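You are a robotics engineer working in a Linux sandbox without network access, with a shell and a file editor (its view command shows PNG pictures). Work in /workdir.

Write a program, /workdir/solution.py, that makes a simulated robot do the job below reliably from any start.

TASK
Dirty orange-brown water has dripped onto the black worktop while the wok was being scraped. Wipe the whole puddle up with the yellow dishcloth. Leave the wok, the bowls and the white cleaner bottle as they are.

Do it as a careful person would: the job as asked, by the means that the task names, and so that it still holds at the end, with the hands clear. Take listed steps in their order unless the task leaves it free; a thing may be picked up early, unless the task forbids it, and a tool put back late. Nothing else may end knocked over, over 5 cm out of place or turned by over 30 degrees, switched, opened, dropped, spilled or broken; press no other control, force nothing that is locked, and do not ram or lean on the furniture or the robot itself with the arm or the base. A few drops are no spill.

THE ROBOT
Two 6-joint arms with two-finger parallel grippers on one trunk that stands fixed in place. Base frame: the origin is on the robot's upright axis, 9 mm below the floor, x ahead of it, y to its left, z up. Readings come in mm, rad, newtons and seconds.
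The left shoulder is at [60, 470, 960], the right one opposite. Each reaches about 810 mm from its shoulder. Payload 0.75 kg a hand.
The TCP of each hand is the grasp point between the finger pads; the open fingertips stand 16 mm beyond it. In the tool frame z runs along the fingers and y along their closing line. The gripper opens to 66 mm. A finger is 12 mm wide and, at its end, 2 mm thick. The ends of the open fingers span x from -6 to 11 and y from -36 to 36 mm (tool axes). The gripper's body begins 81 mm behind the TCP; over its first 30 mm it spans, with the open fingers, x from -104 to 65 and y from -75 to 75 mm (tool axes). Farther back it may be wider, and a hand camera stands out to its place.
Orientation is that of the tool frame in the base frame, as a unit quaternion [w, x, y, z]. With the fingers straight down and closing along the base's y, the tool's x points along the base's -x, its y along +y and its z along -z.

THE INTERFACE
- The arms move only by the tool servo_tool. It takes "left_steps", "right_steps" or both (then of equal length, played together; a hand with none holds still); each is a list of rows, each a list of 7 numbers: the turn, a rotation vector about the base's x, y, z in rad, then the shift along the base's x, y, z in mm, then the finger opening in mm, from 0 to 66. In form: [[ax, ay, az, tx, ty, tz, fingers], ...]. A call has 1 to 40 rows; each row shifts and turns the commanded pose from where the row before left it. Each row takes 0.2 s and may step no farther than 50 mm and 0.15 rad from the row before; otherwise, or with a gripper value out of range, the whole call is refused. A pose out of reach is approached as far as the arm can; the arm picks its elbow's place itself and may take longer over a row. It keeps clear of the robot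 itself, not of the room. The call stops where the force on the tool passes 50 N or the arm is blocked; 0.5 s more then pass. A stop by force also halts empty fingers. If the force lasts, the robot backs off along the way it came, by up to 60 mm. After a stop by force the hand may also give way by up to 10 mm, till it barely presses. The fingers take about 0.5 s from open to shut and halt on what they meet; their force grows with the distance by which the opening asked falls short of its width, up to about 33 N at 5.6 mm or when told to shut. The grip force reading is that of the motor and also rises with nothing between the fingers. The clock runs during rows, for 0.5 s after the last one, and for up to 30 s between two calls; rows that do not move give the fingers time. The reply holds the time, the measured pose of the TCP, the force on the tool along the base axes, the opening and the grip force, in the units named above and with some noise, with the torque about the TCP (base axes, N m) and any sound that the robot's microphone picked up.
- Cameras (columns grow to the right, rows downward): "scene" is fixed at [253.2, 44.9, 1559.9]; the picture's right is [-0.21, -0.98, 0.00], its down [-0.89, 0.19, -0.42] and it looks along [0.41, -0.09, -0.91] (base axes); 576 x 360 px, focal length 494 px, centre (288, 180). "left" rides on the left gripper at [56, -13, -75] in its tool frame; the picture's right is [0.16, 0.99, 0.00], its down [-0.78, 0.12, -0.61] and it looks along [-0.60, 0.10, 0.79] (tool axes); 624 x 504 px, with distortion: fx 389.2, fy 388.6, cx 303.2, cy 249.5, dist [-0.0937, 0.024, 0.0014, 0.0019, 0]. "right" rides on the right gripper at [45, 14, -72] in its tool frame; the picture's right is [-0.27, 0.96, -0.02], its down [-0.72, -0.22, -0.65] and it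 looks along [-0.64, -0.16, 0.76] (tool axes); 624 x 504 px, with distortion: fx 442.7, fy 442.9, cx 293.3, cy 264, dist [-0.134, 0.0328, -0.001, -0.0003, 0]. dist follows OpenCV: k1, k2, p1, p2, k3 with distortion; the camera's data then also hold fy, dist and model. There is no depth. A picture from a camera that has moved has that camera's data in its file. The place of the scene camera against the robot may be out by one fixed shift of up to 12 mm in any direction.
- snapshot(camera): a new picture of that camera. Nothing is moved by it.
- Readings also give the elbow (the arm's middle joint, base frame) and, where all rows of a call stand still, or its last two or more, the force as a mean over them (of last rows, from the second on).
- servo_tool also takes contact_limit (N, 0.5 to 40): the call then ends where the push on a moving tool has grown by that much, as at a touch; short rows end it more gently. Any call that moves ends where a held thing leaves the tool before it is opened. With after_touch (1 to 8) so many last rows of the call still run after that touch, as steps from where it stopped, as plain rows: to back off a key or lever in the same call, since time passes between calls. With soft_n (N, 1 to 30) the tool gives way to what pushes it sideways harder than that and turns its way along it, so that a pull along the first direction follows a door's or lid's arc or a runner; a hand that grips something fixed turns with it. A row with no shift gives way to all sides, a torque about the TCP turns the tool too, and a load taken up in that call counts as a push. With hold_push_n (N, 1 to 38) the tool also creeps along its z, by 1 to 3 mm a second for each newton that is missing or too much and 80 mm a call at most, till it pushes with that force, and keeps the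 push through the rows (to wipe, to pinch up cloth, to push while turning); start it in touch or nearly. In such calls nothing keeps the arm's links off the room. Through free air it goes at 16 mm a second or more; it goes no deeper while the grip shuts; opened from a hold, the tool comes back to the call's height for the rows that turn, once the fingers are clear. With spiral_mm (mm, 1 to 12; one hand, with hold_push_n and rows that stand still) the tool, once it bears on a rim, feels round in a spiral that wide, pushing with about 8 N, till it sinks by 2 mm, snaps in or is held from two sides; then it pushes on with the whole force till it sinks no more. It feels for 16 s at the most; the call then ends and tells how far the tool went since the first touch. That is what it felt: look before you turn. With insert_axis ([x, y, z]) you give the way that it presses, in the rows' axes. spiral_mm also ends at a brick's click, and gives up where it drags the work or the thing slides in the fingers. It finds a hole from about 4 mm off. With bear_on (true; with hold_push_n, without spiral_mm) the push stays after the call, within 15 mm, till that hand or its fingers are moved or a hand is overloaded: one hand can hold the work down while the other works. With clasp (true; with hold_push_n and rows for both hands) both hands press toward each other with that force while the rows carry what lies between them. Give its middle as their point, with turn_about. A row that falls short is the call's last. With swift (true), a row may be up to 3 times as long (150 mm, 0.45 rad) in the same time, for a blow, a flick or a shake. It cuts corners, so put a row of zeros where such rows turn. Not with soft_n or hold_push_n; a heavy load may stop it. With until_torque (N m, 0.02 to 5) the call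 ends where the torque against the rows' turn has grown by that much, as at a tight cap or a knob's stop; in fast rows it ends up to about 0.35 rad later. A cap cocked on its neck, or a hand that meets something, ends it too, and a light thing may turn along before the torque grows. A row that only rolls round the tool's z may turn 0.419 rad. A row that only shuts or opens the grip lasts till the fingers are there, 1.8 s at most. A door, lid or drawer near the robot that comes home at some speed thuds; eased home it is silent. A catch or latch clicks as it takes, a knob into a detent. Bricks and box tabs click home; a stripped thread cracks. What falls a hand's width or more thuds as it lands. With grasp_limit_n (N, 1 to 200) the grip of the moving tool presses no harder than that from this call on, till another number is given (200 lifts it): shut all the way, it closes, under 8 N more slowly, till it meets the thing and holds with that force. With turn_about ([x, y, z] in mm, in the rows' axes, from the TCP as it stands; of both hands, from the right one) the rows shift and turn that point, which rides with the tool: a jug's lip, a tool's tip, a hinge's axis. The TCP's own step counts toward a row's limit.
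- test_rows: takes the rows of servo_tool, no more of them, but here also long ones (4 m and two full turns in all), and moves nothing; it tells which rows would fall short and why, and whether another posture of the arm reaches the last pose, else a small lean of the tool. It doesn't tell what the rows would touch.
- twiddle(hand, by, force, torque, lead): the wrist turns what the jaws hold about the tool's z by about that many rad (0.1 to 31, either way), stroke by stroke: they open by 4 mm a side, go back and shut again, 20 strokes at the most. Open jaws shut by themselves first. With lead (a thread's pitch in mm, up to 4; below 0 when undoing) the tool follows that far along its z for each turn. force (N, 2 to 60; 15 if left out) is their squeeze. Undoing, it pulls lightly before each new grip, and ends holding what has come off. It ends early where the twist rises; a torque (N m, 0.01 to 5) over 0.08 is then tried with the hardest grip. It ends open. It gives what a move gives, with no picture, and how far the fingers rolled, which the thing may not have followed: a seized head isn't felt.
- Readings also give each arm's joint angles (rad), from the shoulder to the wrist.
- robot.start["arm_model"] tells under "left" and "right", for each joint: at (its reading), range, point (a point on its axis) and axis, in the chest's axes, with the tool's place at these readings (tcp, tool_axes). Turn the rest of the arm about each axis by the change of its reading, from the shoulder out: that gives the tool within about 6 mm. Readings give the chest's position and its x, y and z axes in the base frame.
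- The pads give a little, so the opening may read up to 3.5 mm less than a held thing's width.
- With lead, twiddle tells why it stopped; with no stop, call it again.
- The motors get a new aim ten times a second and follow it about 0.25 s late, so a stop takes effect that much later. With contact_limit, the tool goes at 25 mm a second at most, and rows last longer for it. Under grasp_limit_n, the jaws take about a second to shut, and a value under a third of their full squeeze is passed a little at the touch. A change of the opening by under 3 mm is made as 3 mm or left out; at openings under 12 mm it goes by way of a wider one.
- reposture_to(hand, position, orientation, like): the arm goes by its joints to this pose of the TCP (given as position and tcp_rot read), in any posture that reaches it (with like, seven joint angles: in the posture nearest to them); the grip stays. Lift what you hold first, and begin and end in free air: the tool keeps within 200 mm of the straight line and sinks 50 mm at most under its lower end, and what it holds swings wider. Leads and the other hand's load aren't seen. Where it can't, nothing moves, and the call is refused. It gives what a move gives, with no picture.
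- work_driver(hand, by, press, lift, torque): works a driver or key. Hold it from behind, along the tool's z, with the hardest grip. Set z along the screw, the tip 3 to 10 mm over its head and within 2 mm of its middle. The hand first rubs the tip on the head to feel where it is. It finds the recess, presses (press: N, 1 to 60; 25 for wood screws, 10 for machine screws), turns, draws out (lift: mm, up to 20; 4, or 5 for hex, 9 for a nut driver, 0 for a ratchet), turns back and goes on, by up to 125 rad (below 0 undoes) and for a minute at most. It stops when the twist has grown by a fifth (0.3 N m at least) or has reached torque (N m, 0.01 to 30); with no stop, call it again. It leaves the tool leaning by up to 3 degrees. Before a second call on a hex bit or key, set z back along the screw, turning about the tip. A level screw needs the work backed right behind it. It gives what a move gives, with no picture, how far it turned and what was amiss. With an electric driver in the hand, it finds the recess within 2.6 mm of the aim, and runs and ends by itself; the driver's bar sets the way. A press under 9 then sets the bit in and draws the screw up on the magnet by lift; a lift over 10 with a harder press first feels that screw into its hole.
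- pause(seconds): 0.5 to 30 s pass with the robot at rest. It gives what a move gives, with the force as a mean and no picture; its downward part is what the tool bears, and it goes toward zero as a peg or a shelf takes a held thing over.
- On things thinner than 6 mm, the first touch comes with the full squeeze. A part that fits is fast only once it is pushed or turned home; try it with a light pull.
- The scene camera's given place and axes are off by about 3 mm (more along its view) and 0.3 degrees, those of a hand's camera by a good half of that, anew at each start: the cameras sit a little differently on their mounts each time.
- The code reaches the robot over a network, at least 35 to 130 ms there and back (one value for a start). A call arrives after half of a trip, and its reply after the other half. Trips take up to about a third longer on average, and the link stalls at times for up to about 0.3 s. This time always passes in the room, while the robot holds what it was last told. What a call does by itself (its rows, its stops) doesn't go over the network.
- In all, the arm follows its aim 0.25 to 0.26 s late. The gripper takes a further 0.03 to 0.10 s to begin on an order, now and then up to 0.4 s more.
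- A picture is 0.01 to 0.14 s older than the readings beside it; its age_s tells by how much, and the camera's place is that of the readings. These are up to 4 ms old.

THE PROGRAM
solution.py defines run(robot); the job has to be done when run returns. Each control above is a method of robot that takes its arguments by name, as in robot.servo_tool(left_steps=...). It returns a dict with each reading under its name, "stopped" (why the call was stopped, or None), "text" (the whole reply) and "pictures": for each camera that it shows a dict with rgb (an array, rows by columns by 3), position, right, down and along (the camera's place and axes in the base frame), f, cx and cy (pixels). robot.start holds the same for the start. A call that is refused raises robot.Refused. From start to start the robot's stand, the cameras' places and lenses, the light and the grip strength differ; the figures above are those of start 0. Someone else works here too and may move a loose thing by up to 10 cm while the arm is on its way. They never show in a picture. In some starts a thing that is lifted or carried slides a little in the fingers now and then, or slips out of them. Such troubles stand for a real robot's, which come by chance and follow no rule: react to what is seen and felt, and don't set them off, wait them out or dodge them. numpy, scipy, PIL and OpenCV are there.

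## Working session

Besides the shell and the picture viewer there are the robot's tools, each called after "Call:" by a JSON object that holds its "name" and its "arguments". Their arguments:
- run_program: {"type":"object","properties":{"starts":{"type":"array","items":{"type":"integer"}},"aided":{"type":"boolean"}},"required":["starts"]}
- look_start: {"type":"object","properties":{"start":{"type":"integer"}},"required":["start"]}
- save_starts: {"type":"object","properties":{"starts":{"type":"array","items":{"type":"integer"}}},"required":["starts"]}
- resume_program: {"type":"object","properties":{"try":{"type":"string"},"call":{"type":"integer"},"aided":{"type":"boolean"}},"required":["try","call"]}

Start 0 reads:
time: 0.0
left_position: [370.4, 195.1, 1025.3]
left_tcp_rot: [-0.003, 0.001, 1.0, 0.004]
left_force: [0.8, -0.7, 0.1]
left_ft_torque: [0.02, 0.01, 0.01]
left_gripper_width: 65.9
left_grip_force: 0.0
left_joint angles: [0.724, 0.199, 0.0, 1.431, 0.0, 1.524, 0.723]
left_elbow: [148.1, 391.9, 1242.0]
right_position: [330.0, -127.6, 1012.2]
right_tcp_rot: [-0.004, -0.001, 1.0, -0.005]
right_force: [0.0, 1.0, 0.7]
right_ft_torque: [0.03, -0.01, 0.01]
right_gripper_width: 65.9
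right_grip_force: 0.0
right_joint angles: [0.904, 0.278, 0.0, 1.361, 0.0, 1.517, 0.901]
right_elbow: [146.0, -360.9, 1232.1]
chest position: [-0.1, -0.1, 959.9]
chest axes: [[1.0, 0.0, 0.0], [0.0, 1.0, 0.0], [0.0, 0.0, 1.0]]
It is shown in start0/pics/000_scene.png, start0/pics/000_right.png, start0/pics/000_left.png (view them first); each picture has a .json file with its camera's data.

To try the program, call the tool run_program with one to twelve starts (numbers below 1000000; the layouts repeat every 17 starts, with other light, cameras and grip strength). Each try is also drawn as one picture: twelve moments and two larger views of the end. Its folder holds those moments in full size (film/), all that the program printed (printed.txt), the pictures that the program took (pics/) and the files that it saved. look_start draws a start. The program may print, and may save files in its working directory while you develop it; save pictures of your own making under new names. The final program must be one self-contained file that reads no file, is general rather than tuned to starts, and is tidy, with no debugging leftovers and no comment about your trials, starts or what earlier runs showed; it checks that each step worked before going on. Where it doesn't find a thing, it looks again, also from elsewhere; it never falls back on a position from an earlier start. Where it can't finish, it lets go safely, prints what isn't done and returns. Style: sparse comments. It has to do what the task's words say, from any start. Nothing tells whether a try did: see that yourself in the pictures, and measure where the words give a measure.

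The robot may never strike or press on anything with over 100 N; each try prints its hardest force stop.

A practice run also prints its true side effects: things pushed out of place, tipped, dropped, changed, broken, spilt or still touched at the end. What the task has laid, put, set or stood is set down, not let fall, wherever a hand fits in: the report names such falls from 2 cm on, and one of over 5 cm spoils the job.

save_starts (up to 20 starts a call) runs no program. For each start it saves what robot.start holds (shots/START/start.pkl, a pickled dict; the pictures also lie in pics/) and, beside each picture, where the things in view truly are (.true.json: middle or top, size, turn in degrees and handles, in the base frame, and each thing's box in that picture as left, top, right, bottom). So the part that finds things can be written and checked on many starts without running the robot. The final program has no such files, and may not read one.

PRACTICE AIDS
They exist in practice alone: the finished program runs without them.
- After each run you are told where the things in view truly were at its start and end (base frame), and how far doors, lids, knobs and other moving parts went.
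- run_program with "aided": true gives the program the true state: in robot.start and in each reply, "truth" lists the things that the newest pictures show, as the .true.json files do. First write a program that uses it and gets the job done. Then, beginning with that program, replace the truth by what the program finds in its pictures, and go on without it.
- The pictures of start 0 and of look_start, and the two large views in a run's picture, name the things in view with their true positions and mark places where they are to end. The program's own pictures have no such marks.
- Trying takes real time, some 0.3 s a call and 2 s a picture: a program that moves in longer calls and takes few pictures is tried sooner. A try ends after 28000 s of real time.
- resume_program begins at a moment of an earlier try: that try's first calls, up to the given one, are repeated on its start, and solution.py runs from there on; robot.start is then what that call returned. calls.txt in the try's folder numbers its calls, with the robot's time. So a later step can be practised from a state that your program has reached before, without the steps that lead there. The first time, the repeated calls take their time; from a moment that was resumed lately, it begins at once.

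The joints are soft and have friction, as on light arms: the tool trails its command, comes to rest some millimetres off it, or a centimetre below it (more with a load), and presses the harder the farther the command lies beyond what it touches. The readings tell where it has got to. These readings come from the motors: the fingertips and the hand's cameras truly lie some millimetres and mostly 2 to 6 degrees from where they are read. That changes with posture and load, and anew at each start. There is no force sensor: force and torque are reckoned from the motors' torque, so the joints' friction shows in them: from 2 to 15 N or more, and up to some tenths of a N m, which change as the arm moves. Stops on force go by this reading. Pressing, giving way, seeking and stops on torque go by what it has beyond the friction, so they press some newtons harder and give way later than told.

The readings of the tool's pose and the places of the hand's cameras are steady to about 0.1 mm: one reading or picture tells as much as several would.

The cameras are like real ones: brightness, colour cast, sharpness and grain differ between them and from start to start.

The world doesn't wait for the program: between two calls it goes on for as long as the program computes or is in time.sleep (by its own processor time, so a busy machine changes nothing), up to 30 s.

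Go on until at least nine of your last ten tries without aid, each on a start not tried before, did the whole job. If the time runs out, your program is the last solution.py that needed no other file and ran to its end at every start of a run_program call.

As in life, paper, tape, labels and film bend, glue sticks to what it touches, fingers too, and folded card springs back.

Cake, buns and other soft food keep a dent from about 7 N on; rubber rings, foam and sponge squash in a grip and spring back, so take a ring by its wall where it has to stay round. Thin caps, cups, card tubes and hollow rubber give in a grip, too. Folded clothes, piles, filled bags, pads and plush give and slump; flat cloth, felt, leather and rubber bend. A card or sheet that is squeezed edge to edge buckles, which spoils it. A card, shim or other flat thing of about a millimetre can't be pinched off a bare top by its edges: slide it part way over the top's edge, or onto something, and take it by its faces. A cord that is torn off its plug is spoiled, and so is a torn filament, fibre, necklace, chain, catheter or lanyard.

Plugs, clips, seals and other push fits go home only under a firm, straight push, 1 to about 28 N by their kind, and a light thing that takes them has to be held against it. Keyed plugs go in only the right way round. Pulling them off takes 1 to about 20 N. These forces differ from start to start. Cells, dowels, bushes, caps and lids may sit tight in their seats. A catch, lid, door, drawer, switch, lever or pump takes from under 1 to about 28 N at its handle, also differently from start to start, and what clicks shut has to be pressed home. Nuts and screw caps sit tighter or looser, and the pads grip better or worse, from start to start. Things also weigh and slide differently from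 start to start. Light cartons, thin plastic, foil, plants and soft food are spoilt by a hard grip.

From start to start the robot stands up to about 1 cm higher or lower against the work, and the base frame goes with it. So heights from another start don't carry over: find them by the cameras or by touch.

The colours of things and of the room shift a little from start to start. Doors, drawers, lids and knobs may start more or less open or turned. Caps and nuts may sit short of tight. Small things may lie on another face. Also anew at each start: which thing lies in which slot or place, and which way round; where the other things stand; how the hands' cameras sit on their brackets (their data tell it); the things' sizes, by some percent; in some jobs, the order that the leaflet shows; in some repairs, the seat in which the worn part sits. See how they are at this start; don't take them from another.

```bash
cd /workdir && ls -laR . | head -50 && cat start0/pics/*.json; nproc; python3 -V
```

```text
.:
total 16
drwxr-xr-x  4 agent agent 4096 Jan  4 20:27 .
drwxr-xr-x 22 root  root  4096 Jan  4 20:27 ..
drwxr-xr-x  2 agent agent 4096 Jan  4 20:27 pics
drwxr-xr-x  3 agent agent 4096 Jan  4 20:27 start0

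./pics:
total 8
drwxr-xr-x 2 agent agent 4096 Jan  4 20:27 .
drwxr-xr-x 4 agent agent 4096 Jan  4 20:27 ..

./start0:
total 12
drwxr-xr-x 3 agent agent 4096 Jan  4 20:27 .
drwxr-xr-x 4 agent agent 4096 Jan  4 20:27 ..
drwxr-xr-x 2 agent agent 4096 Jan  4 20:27 pics

./start0/pics:
total 1112
drwxr-xr-x 2 agent agent   4096 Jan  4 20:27 .
drwxr-xr-x 3 agent agent   4096 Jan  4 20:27 ..
-rw-r--r-- 1 agent agent    271 Jan  1  1970 000_left.json
-rw-r--r-- 1 agent agent 430542 Jan  1  1970 000_left.png
-rw-r--r-- 1 agent agent    273 Jan  1  1970 000_right.json
-rw-r--r-- 1 agent agent 383485 Jan  1  1970 000_right.png
-rw-r--r-- 1 agent agent    195 Jan  1  1970 000_scene.json
-rw-r--r-- 1 agent agent 295354 Jan  1  1970 000_scene.png
{"position": [315.1, 180.4, 1100.3], "right": [-0.1572, 0.9875, 0.0123], "down": [0.7874, 0.1179, 0.605], "along": [0.596, 0.1047, -0.7961], "f": 389.2, "cx": 303.2, "cy": 249.5, "fy": 388.6, "dist": [-0.0937, 0.024, 0.0014, 0.0019, 0], "model": "radial", "age_s": 0.032}{"position": [285.4, -113.9, 1082.7], "right": [0.2672, 0.9636, 0.011], "down": [0.728, -0.2092, 0.653], "along": [0.6315, -0.1666, -0.7573], "f": 442.7, "cx": 293.3, "cy": 264.0, "fy": 442.9, "dist": [-0.134, 0.0328, -0.001, -0.0003, 0], "model": "radial", "age_s": 0.039}{"position": [253.2, 44.9, 1559.9], "right": [-0.213, -0.9771, 0.0], "down": [-0.8865, 0.1933, -0.4204], "along": [0.4107, -0.0895, -0.9074], "f": 494.5, "cx": 288.0, "cy": 180.0, "age_s": 0.046}2
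Python 3.13.15
```

View /workdir/start0/pics/000_scene.png

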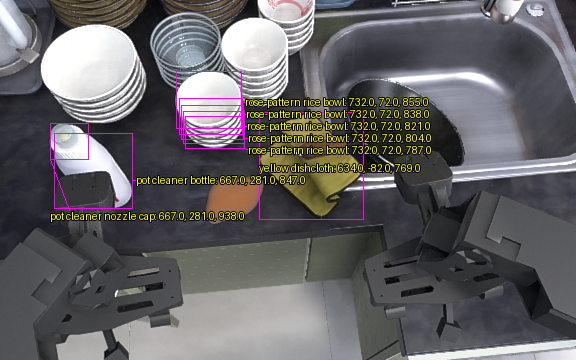

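View /workdir/start0/pics/000_right.png

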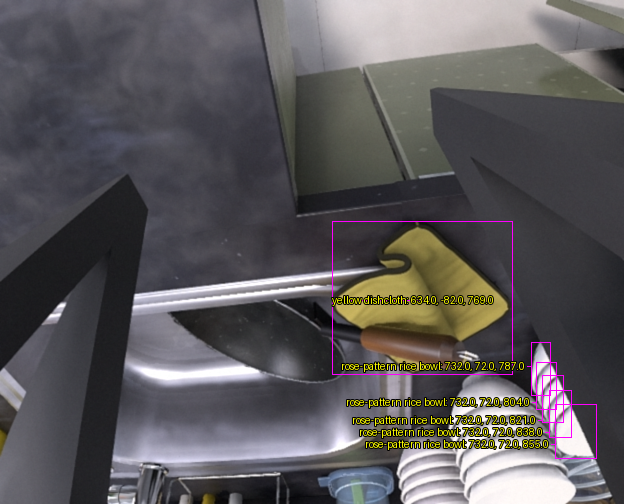

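View /workdir/start0/pics/000_left.png

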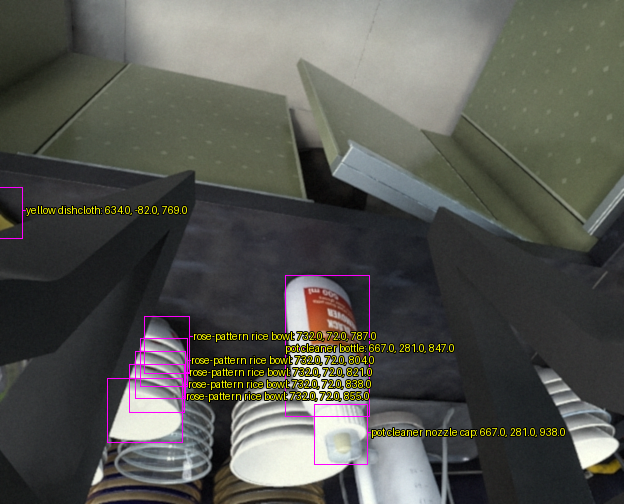

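Call:
{"name": "save_starts", "arguments": {"starts": [0,1,2,3,4,5,6,7,8,9,10,11,12,13,14,15,16,17,18,19]}}

```text
shots/0: start.pkl, pics/000_scene.true.json, pics/000_right.true.json, pics/000_left.true.json
shots/1: start.pkl, pics/000_scene.true.json, pics/000_right.true.json, pics/000_left.true.json
shots/2: start.pkl, pics/000_scene.true.json, pics/000_right.true.json, pics/000_left.true.json
shots/3: start.pkl, pics/000_scene.true.json, pics/000_right.true.json, pics/000_left.true.json
shots/4: start.pkl, pics/000_scene.true.json, pics/000_right.true.json, pics/000_left.true.json
shots/5: start.pkl, pics/000_scene.true.json, pics/000_right.true.json, pics/000_left.true.json
shots/6: start.pkl, pics/000_scene.true.json, pics/000_right.true.json, pics/000_left.true.json
shots/7: start.pkl, pics/000_scene.true.json, pics/000_right.true.json, pics/000_left.true.json
shots/8: start.pkl, pics/000_scene.true.json, pics/000_right.true.json, pics/000_left.true.json
shots/9: start.pkl, pics/000_scene.true.json, pics/000_right.true.json, pics/000_left.true.json
shots/10: start.pkl, pics/000_scene.true.json, pics/000_right.true.json, pics/000_left.true.json
shots/11: start.pkl, pics/000_scene.true.json, pics/000_right.true.json, pics/000_left.true.json
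shots/12: start.pkl, pics/000_scene.true.json, pics/000_right.true.json, pics/000_left.true.json
shots/13: start.pkl, pics/000_scene.true.json, pics/000_right.true.json, pics/000_left.true.json
shots/14: start.pkl, pics/000_scene.true.json, pics/000_right.true.json, pics/000_left.true.json
shots/15: start.pkl, pics/000_scene.true.json, pics/000_right.true.json, pics/000_left.true.json
shots/16: start.pkl, pics/000_scene.true.json, pics/000_right.true.json, pics/000_left.true.json
shots/17: start.pkl, pics/000_scene.true.json, pics/000_right.true.json, pics/000_left.true.json
shots/18: start.pkl, pics/000_scene.true.json, pics/000_right.true.json, pics/000_left.true.json
shots/19: start.pkl, pics/000_scene.true.json, pics/000_right.true.json, pics/000_left.true.json
```

```bash
cd /workdir && ls -R shots/0 && cat shots/0/pics/000_scene.true.json && python3 -c "
import pickle
s=pickle.load(open('shots/0/start.pkl','rb'))
for k,v in s.items():
    if k=='pictures':
        for c,p in v.items(): print(c,{a:(b if a!='rgb' else b.shape) for a,b in p.items()})
    else: print(k,v)
"
```

```text
shots/0:
pics
start.pkl

shots/0/pics:
000_left.json
000_left.png
000_left.true.json
000_right.json
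000_right.png
000_right.true.json
000_scene.json
000_scene.png
000_scene.true.json
{"time_s": 0.0, "things": [{"name": "yellow dishcloth", "centre": [634.0, -82.0, 769.0], "corners": [[739.0, -104.0, 765.0], [662.0, 8.0, 762.0], [530.0, -76.0, 762.0], [600.0, -170.0, 765.0]], "top_z": 791.0, "own_corners": [[530.0, -76.0, 762.0], [600.0, -170.0, 765.0], [739.0, -104.0, 765.0], [662.0, 8.0, 762.0]], "lies_open": 0.73, "box": [259, 112, 363, 219]}, {"name": "pot cleaner nozzle cap", "centre": [667.0, 281.0, 938.0], "size": [47.0, 47.0, 40.0], "yaw": -134.0, "tilt": 0, "foot_top_z": [918.0, 958.0], "box": [50, 123, 88, 159]}, {"name": "pot cleaner bottle", "centre": [667.0, 281.0, 847.0], "size": [100.0, 68.0, 176.0], "yaw": -134.0, "tilt": 0, "foot_top_z": [759.0, 935.0], "box": [54, 133, 132, 208]}, {"name": "rose-pattern rice bowl", "centre": [732.0, 72.0, 855.0], "size": [108.0, 108.0, 56.0], "yaw": 53.0, "tilt": 0, "foot_top_z": [827.0, 883.0], "box": [176, 71, 241, 128]}, {"name": "rose-pattern rice bowl", "centre": [732.0, 72.0, 838.0], "size": [108.0, 108.0, 56.0], "yaw": 173.0, "tilt": 0, "foot_top_z": [810.0, 866.0], "box": [179, 98, 242, 134]}, {"name": "rose-pattern rice bowl", "centre": [732.0, 72.0, 821.0], "size": [108.0, 108.0, 56.0], "yaw": -97.0, "tilt": 0, "foot_top_z": [793.0, 849.0], "box": [181, 105, 243, 139]}, {"name": "rose-pattern rice bowl", "centre": [732.0, 72.0, 804.0], "size": [108.0, 108.0, 56.0], "yaw": 173.0, "tilt": 0, "foot_top_z": [776.0, 832.0], "box": [183, 111, 244, 143]}, {"name": "rose-pattern rice bowl", "centre": [732.0, 72.0, 787.0], "size": [108.0, 108.0, 56.0], "yaw": 143.0, "tilt": 0, "foot_top_z": [759.0, 815.0], "box": [185, 116, 244, 148]}]}stopped None
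text time: 0.0
left_position: [370.4, 195.1, 1025.3]
left_tcp_rot: [-0.003, 0.001, 1.0, 0.004]
left_force: [0.8, -0.7, 0.1]
left_ft_torque: [0.02, 0.01, 0.01]
left_gripper_width: 65.9
left_grip_force: 0.0
left_joint angles: [0.724, 0.199, 0.0, 1.431, 0.0, 1.524, 0.723]
left_elbow: [148.1, 391.9, 1242.0]
right_position: [330.0, -127.6, 1012.2]
right_tcp_rot: [-0.004, -0.001, 1.0, -0.005]
right_force: [0.0, 1.0, 0.7]
right_ft_torque: [0.03, -0.01, 0.01]
right_gripper_width: 65.9
right_grip_force: 0.0
right_joint angles: [0.904, 0.278, 0.0, 1.361, 0.0, 1.517, 0.901]
right_elbow: [146.0, -360.9, 1232.1]
chest position: [-0.1, -0.1, 959.9]
chest axes: [[1.0, 0.0, 0.0], [0.0, 1.0, 0.0], [0.0, 0.0, 1.0]]
time 0.0
left_position [370.4, 195.1, 1025.3]
left_tcp_rot [-0.003, 0.001, 1.0, 0.004]
left_force [0.8, -0.7, 0.1]
left_ft_torque [0.02, 0.01, 0.01]
left_gripper_width 65.9
left_grip_force 0.0
left_joint angles [0.724, 0.199, 0.0, 1.431, 0.0, 1.524, 0.723]
left_elbow [148.1, 391.9, 1242.0]
right_position [330.0, -127.6, 1012.2]
right_tcp_rot [-0.004, -0.001, 1.0, -0.005]
right_force [0.0, 1.0, 0.7]
right_ft_torque [0.03, -0.01, 0.01]
right_gripper_width 65.9
right_grip_force 0.0
right_joint angles [0.904, 0.278, 0.0, 1.361, 0.0, 1.517, 0.901]
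right_elbow [146.0, -360.9, 1232.1]
chest position [-0.1, -0.1, 959.9]
chest axes [[1.0, 0.0, 0.0], [0.0, 1.0, 0.0], [0.0, 0.0, 1.0]]
scene {'position': array([ 253.2,   44.9, 1559.9]), 'right': array([-0.213 , -0.9771,  0.    ]), 'down': array([-0.8865,  0.1933, -0.4204]), 'along': array([ 0.4107, -0.0895, -0.9074]), 'f': 494.5, 'cx': 288.0, 'cy': 180.0, 'age_s': 0.046, 'rgb': (360, 576, 3)}
right {'position': array([ 285.4, -113.9, 1082.7]), 'right': array([0.2672, 0.9636, 0.011 ]), 'down': array([ 0.728 , -0.2092,  0.653 ]), 'along': array([ 0.6315, -0.1666, -0.7573]), 'f': 442.7, 'cx': 293.3, 'cy': 264.0, 'fy': 442.9, 'dist': array([-0.134 ,  0.0328, -0.001 , -0.0003,  0.    ]), 'model': 'radial', 'age_s': 0.039, 'rgb': (504, 624, 3)}
left {'position': array([ 315.1,  180.4, 1100.3]), 'right': array([-0.1572,  0.9875,  0.0123]), 'down': array([0.7874, 0.1179, 0.605 ]), 'along': array([ 0.596 ,  0.1047, -0.7961]), 'f': 389.2, 'cx': 303.2, 'cy': 249.5, 'fy': 388.6, 'dist': array([-0.0937,  0.024 ,  0.0014,  0.0019,  0.    ]), 'model': 'radial', 'age_s': 0.032, 'rgb': (504, 624, 3)}
arm_model {'left': {'at': [0.72501, 0.19827, 0.0, 1.43065, -0.00017, 1.52402, 0.72292], 'range': [[-3.05433, 3.05433], [-1.81514, 1.22173], [0.0, 0.0], [0.03491, 3.10669], [-3.05433, 3.05433], [-1.8326, 2.19911], [-3.05433, 3.05433]], 'point': [[60.0, 470.0, -48.0], [60.0, 470.0, 0.0], [60.0, 470.0, 0.0], [147.9, 392.1, 282.4], [297.4, 259.7, 270.8], [372.1, 193.5, 265.0], [371.2, 194.3, 160.2]], 'axis': [[0.0, 0.0, -1.0], [0.6631, 0.7485, 0.0], [0.0, 0.0, 0.0], [0.6631, 0.7485, 0.0], [-0.7473, 0.662, 0.0581], [0.6631, 0.7485, 0.0001], [0.0084, -0.0076, 0.9999]], 'slides': [False, False, False, False, False, False, False], 'tcp': [370.5, 195.0, 65.2], 'tool_axes': [[-1.0, 0.0013, 0.0076], [0.0013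, 1.0, 0.0076], [-0.0076, 0.0076, -0.9999]]}, 'right': {'at': [0.90338, 0.27716, 0.0, 1.36171, -0.00052, 1.51582, 0.90059], 'range': [[-3.05433, 3.05433], [-1.81514, 1.22173], [0.0, 0.0], [0.03491, 3.10669], [-3.05433, 3.05433], [-1.8326, 2.19911], [-3.05433, 3.05433]], 'point': [[60.0, -470.0, -48.1], [60.0, -470.0, 0.0], [60.0, -470.0, 0.0], [146.3, -360.5, 272.3], [269.8, -203.8, 258.6], [331.5, -125.4, 251.8], [330.7, -126.6, 147.1]], 'axis': [[0.0, 0.0, 1.0], [-0.7854, 0.6189, 0.0], [0.0, 0.0, 0.0], [-0.7854, 0.6189, 0.0], [0.6175, 0.7836, -0.0681], [-0.7855, 0.6189, -0.0006], [-0.0078, -0.0107, -0.9999]], 'slides': [False, False, False, False, False, False, False], 'tcp': [330.0, -127.6, 52.1], 'tool_axes': [[-1.0, -0.002, 0.007], [-0.0021, 0.9999, -0.0107], [-0.007, -0.0107, -0.9999]]}}
```

```bash
cd /workdir && mkdir -p dev && cat > dev/mont.py <<'E'
import pickle,numpy as np,cv2,json
for cam,cols,name,rng in (('scene',3,'a',range(0,9)),('scene',3,'b',range(9,18))):
    ims=[]
    for i in rng:
        s=pickle.load(open(f'shots/{i}/start.pkl','rb'))
        im=s['pictures'][cam]['rgb'][:,:,::-1].copy()
        cv2.putText(im,str(i),(5,25),0,0.9,(0,0,255),2); ims.append(im)
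    cv2.imwrite(f'dev/m_{name}.png',np.vstack([np.hstack(ims[k:k+cols]) for k in range(0,len(ims),cols)]))
for i in range(20):
    t=json.load(open(f'shots/{i}/pics/000_scene.true.json'))['things']
    s=pickle.load(open(f'shots/{i}/start.pkl','rb'))
    p=s['pictures']['scene']
    print(i,p['position'],p['along'],p['f'],s['left_position'],s['right_position'])
    seen=set()
    for x in t[::-1]:
        if x['name'] in seen or 'cap' in x['name']: continue
        seen.add(x['name'])
        print('    ',x['name'],x['centre'],x.get('foot_top_z'),x.get('corners',''),x.get('top_z',''),x.get('lies_open',''))
E
python3 dev/mont.py
```

```text
0 [ 253.2   44.9 1559.9] [ 0.4107 -0.0895 -0.9074] 494.5 [370.4, 195.1, 1025.3] [330.0, -127.6, 1012.2]
     rose-pattern rice bowl [732.0, 72.0, 787.0] [759.0, 815.0]   
     pot cleaner bottle [667.0, 281.0, 847.0] [759.0, 935.0]   
     yellow dishcloth [634.0, -82.0, 769.0] None [[739.0, -104.0, 765.0], [662.0, 8.0, 762.0], [530.0, -76.0, 762.0], [600.0, -170.0, 765.0]] 791.0 0.73
1 [ 242.2  -51.2 1588.4] [ 0.1515  0.1182 -0.9814] 494.5 [380.8, 173.0, 983.8] [332.9, -119.9, 1006.9]
     glass bowl [666.0, 170.0, 836.0] [808.0, 864.0]   
     plain rice bowl [631.0, 47.0, 842.0] [812.0, 873.0]   
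     white soup bowl [608.0, 311.0, 823.0] [791.0, 855.0]   
     rose-pattern rice bowl [543.0, 123.0, 785.0] [757.0, 813.0]   
     pot cleaner bottle [451.0, 239.0, 845.0] [757.0, 933.0]   
     yellow dishcloth [478.0, -48.0, 767.0] None [[586.0, -48.0, 763.0], [488.0, 46.0, 760.0], [376.0, -64.0, 760.0], [464.0, -141.0, 763.0]] 789.0 0.73
2 [  87.3  108.  1573.8] [ 0.3267 -0.145  -0.934 ] 490.2 [374.3, 187.0, 971.3] [342.8, -85.4, 984.9]
     plain rice bowl [587.0, 50.0, 859.0] [829.0, 889.0]   
     glass bowl [624.0, 172.0, 851.0] [823.0, 879.0]   
     white soup bowl [550.0, 294.0, 787.0] [755.0, 819.0]   
     rose-pattern rice bowl [489.0, 132.0, 783.0] [755.0, 811.0]   
     pot cleaner bottle [363.0, 274.0, 843.0] [755.0, 931.0]   
     yellow dishcloth [433.0, -43.0, 765.0] None [[541.0, -44.0, 761.0], [444.0, 51.0, 758.0], [330.0, -56.0, 758.0], [417.0, -135.0, 761.0]] 787.0 0.73
3 [ 243.   102.4 1582. ] [ 0.1493 -0.1514 -0.9771] 494.5 [374.4, 186.5, 1010.9] [324.9, -141.9, 1059.2]
     plain rice bowl [632.0, 31.0, 839.0] [809.0, 869.0]   
     glass bowl [676.0, 152.0, 849.0] [821.0, 877.0]   
     white soup bowl [617.0, 289.0, 802.0] [770.0, 834.0]   
     rose-pattern rice bowl [550.0, 113.0, 781.0] [753.0, 809.0]   
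     pot cleaner bottle [489.0, 349.0, 841.0] [753.0, 929.0]   
     yellow dishcloth [473.0, -52.0, 763.0] None [[581.0, -60.0, 760.0], [489.0, 41.0, 756.0], [369.0, -60.0, 756.0], [452.0, -143.0, 759.0]] 785.0 0.73
4 [ 238.4  -19.6 1577.6] [ 0.2274  0.1411 -0.9635] 494.5 [375.9, 269.4, 988.2] [337.4, -108.2, 1030.2]
     glass bowl [714.0, 218.0, 837.0] [809.0, 865.0]   
     plain rice bowl [674.0, 96.0, 844.0] [814.0, 874.0]   
     white soup bowl [683.0, 381.0, 824.0] [792.0, 856.0]   
     rose-pattern rice bowl [589.0, 175.0, 786.0] [758.0, 814.0]   
     pot cleaner bottle [491.0, 305.0, 846.0] [758.0, 934.0]   
     yellow dishcloth [518.0, 7.0, 768.0] None [[626.0, 3.0, 764.0], [531.0, 101.0, 761.0], [414.0, -4.0, 761.0], [499.0, -85.0, 764.0]] 790.0 0.73
5 [ 563.5 -309.2 1773.8] [-0.1912 -0.1535 -0.9695] 491.3 [288.2, -28.5, 940.7] [327.7, -453.8, 968.4]
     yellow dishcloth [533.0, -787.0, 768.0] None [[596.0, -875.0, 765.0], [616.0, -740.0, 761.0], [461.0, -712.0, 761.0], [449.0, -828.0, 764.0]] 790.0 0.73
6 [ 167.8 -171.7 1569.5] [ 0.2039  0.2547 -0.9453] 494.5 [402.9, 111.3, 958.8] [390.0, -239.4, 983.5]
     plain rice bowl [572.0, -53.0, 838.0] [808.0, 868.0]   
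     white soup bowl [564.0, 249.0, 818.0] [786.0, 850.0]   
     glass bowl [621.0, 65.0, 831.0] [803.0, 859.0]   
     rose-pattern rice bowl [485.0, 27.0, 780.0] [752.0, 808.0]   
     pot cleaner bottle [363.0, 231.0, 840.0] [752.0, 928.0]   
     yellow dishcloth [410.0, -130.0, 762.0] None [[517.0, -142.0, 758.0], [430.0, -37.0, 755.0], [306.0, -133.0, 755.0], [384.0, -220.0, 758.0]] 784.0 0.73
7 [ 115.   263.7 1558.7] [ 0.3896 -0.2688 -0.8809] 494.5 [448.2, 284.2, 992.1] [341.6, -91.6, 985.1]
     glass bowl [657.0, 185.0, 811.0] [783.0, 839.0]   
     rose-pattern rice bowl [533.0, 140.0, 777.0] [749.0, 805.0]   
     white soup bowl [574.0, 350.0, 781.0] [749.0, 813.0]   
     pot cleaner bottle [389.0, 305.0, 837.0] [749.0, 925.0]   
     yellow dishcloth [465.0, -29.0, 759.0] None [[573.0, -31.0, 755.0], [476.0, 65.0, 752.0], [362.0, -43.0, 752.0], [448.0, -122.0, 755.0]] 781.0 0.73
8 [ 201.7 -110.3 1606.6] [ 0.1968  0.0062 -0.9804] 494.5 [395.0, 137.9, 975.0] [439.4, -280.4, 995.6]
     glass bowl [661.0, 66.0, 828.0] [800.0, 856.0]   
     plain rice bowl [616.0, -54.0, 872.0] [842.0, 902.0]   
     white soup bowl [612.0, 215.0, 781.0] [749.0, 813.0]   
     rose-pattern rice bowl [526.0, 43.0, 777.0] [749.0, 805.0]   
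     pot cleaner bottle [438.0, 255.0, 837.0] [749.0, 925.0]   
     yellow dishcloth [456.0, -136.0, 759.0] None [[564.0, -145.0, 755.0], [474.0, -43.0, 752.0], [353.0, -144.0, 752.0], [434.0, -228.0, 755.0]] 781.0 0.73
9 [ 286.5  175.6 1624.2] [ 0.1225  0.3139 -0.9415] 494.5 [329.1, 493.7, 1007.6] [287.8, 31.9, 973.0]
     plain rice bowl [583.0, 590.0, 789.0] [759.0, 819.0]   
     glass bowl [537.0, 710.0, 838.0] [810.0, 866.0]   
     rose-pattern rice bowl [451.0, 600.0, 787.0] [759.0, 815.0]   
     pot cleaner bottle [251.0, 618.0, 847.0] [759.0, 935.0]   
     yellow dishcloth [519.0, 423.0, 768.0] None [[605.0, 488.0, 765.0], [470.0, 504.0, 762.0], [446.0, 349.0, 762.0], [563.0, 340.0, 765.0]] 791.0 0.73
10 [  61.3  -64.6 1558.6] [ 0.4041 -0.0507 -0.9133] 494.5 [344.0, 85.6, 1018.2] [405.3, -313.7, 996.0]
     plain rice bowl [606.0, -110.0, 796.0] [766.0, 826.0]   
     tap spout [640.0, -568.0, 1019.0] None   
     white soup bowl [628.0, 164.0, 848.0] [816.0, 880.0]   
     black wok [497.0, -317.0, 694.0] [539.0, 849.0]   
     rose-pattern rice bowl [533.0, -19.0, 776.0] [748.0, 804.0]   
     pot cleaner bottle [423.0, 210.0, 836.0] [748.0, 924.0]   
     yellow dishcloth [439.0, -175.0, 757.0] None [[545.0, -195.0, 754.0], [465.0, -85.0, 751.0], [335.0, -172.0, 751.0], [408.0, -264.0, 754.0]] 779.0 0.73
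11 [  12.7   37.3 1863.6] [ 0.4209 -0.0013 -0.9071] 494.5 [356.6, 218.7, 1021.9] [388.5, -154.9, 961.9]
     white soup bowl [686.0, 370.0, 824.0] [792.0, 856.0]   
     glass bowl [734.0, 220.0, 854.0] [826.0, 882.0]   
     plain rice bowl [702.0, 96.0, 844.0] [814.0, 874.0]   
     black wok [639.0, -129.0, 705.0] [550.0, 860.0]   
     rose-pattern rice bowl [613.0, 169.0, 786.0] [758.0, 814.0]   
     pot cleaner bottle [535.0, 340.0, 846.0] [758.0, 934.0]   
     yellow dishcloth [553.0, -3.0, 768.0] None [[661.0, 0.0, 764.0], [560.0, 91.0, 761.0], [451.0, -22.0, 761.0], [541.0, -96.0, 764.0]] 790.0 0.73
12 [-103.7  114.7 1851.9] [ 0.4178 -0.1385 -0.8979] 494.5 [332.4, 123.0, 1040.6] [365.7, -202.7, 1034.1]
     white soup bowl [573.0, 263.0, 818.0] [786.0, 850.0]   
     plain rice bowl [584.0, -40.0, 800.0] [770.0, 830.0]   
     rose-pattern rice bowl [507.0, 46.0, 780.0] [752.0, 808.0]   
     pot cleaner bottle [376.0, 196.0, 840.0] [752.0, 928.0]   
     yellow dishcloth [421.0, -114.0, 761.0] None [[528.0, -128.0, 758.0], [443.0, -22.0, 755.0], [316.0, -116.0, 755.0], [394.0, -204.0, 758.0]] 784.0 0.73
13 [-1.3000e+00  1.1980e+02  1.8761e+03] [ 0.3374 -0.1765 -0.9246] 494.5 [351.8, 47.8, 1036.3] [311.3, -168.3, 1062.4]
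     white soup bowl [662.0, 174.0, 848.0] [816.0, 880.0]   
     plain rice bowl [611.0, -83.0, 797.0] [767.0, 827.0]   
     glass bowl [667.0, 32.0, 827.0] [799.0, 855.0]   
     rose-pattern rice bowl [526.0, 18.0, 776.0] [748.0, 804.0]   
     pot cleaner bottle [422.0, 195.0, 836.0] [748.0, 924.0]   
     yellow dishcloth [445.0, -150.0, 758.0] None [[551.0, -169.0, 754.0], [471.0, -59.0, 751.0], [341.0, -148.0, 751.0], [415.0, -239.0, 754.0]] 780.0 0.73
14 [ 210.5  -47.2 1578.1] [ 0.2323  0.1125 -0.9661] 494.5 [358.4, 214.9, 1056.2] [382.4, -168.2, 967.3]
     white soup bowl [631.0, 361.0, 831.0] [799.0, 863.0]   
     plain rice bowl [645.0, 53.0, 796.0] [766.0, 826.0]   
     rose-pattern rice bowl [558.0, 145.0, 776.0] [748.0, 804.0]   
     black wok [561.0, -166.0, 695.0] [540.0, 850.0]   
     pot cleaner bottle [513.0, 271.0, 836.0] [748.0, 924.0]   
     yellow dishcloth [487.0, -32.0, 757.0] None [[595.0, -39.0, 754.0], [503.0, 61.0, 751.0], [383.0, -41.0, 751.0], [467.0, -124.0, 754.0]] 780.0 0.73
15 [ -65.6   24.8 1858.2] [ 0.4157 -0.0821 -0.9058] 494.5 [403.8, 108.2, 954.4] [406.9, -245.6, 984.0]
     white soup bowl [620.0, 226.0, 784.0] [752.0, 816.0]   
     glass bowl [678.0, 48.0, 848.0] [820.0, 876.0]   
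     plain rice bowl [623.0, -68.0, 856.0] [826.0, 886.0]   
     rose-pattern rice bowl [549.0, 21.0, 780.0] [752.0, 808.0]   
     pot cleaner bottle [429.0, 176.0, 840.0] [752.0, 928.0]   
     yellow dishcloth [457.0, -136.0, 761.0] None [[564.0, -154.0, 758.0], [482.0, -45.0, 755.0], [353.0, -135.0, 755.0], [428.0, -225.0, 758.0]] 784.0 0.73
16 [ 176.3  -26.9 1572.3] [ 0.2948  0.0838 -0.9519] 494.5 [363.6, 206.7, 972.3] [326.4, -136.8, 1034.3]
     plain rice bowl [645.0, 43.0, 842.0] [812.0, 872.0]   
     glass bowl [690.0, 163.0, 852.0] [824.0, 880.0]   
     white soup bowl [636.0, 347.0, 805.0] [773.0, 837.0]   
     rose-pattern rice bowl [553.0, 122.0, 784.0] [756.0, 812.0]   
     pot cleaner bottle [440.0, 327.0, 844.0] [756.0, 932.0]   
     yellow dishcloth [486.0, -39.0, 766.0] None [[593.0, -48.0, 762.0], [503.0, 54.0, 759.0], [382.0, -46.0, 759.0], [463.0, -130.0, 762.0]] 788.0 0.73
17 [ 373.3   62.7 1587.6] [ 0.2151 -0.1195 -0.9693] 493.7 [373.9, 188.2, 998.7] [333.7, -117.8, 978.3]
     rose-pattern rice bowl [732.0, 72.0, 787.0] [759.0, 815.0]   
     pot cleaner bottle [667.0, 281.0, 847.0] [759.0, 935.0]   
     yellow dishcloth [634.0, -82.0, 769.0] None [[739.0, -104.0, 765.0], [662.0, 8.0, 762.0], [530.0, -76.0, 762.0], [600.0, -170.0, 765.0]] 791.0 0.73
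18 [ 142.4  -36.8 1569.8] [ 0.3235  0.1042 -0.9405] 494.5 [331.5, 125.1, 1017.3] [278.9, -78.5, 1063.0]
     white soup bowl [608.0, 311.0, 840.0] [808.0, 872.0]   
     glass bowl [666.0, 170.0, 853.0] [825.0, 881.0]   
     plain rice bowl [631.0, 47.0, 806.0] [776.0, 836.0]   
     rose-pattern rice bowl [543.0, 123.0, 785.0] [757.0, 813.0]   
     pot cleaner bottle [451.0, 239.0, 845.0] [757.0, 933.0]   
     yellow dishcloth [478.0, -48.0, 767.0] None [[586.0, -48.0, 763.0], [488.0, 46.0, 760.0], [376.0, -64.0, 760.0], [464.0, -141.0, 763.0]] 789.0 0.73
19 [  84.3  173.9 1561.7] [ 0.3585 -0.2006 -0.9117] 494.5 [366.9, 200.6, 983.8] [268.0, -110.5, 1068.2]
     plain rice bowl [587.0, 50.0, 859.0] [829.0, 889.0]   
     glass bowl [624.0, 172.0, 851.0] [823.0, 879.0]   
     white soup bowl [550.0, 294.0, 787.0] [755.0, 819.0]   
     rose-pattern rice bowl [489.0, 132.0, 783.0] [755.0, 811.0]   
     pot cleaner bottle [363.0, 274.0, 843.0] [755.0, 931.0]   
     yellow dishcloth [433.0, -43.0, 765.0] None [[541.0, -44.0, 761.0], [444.0, 51.0, 758.0], [330.0, -56.0, 758.0], [417.0, -135.0, 761.0]] 787.0 0.73
```

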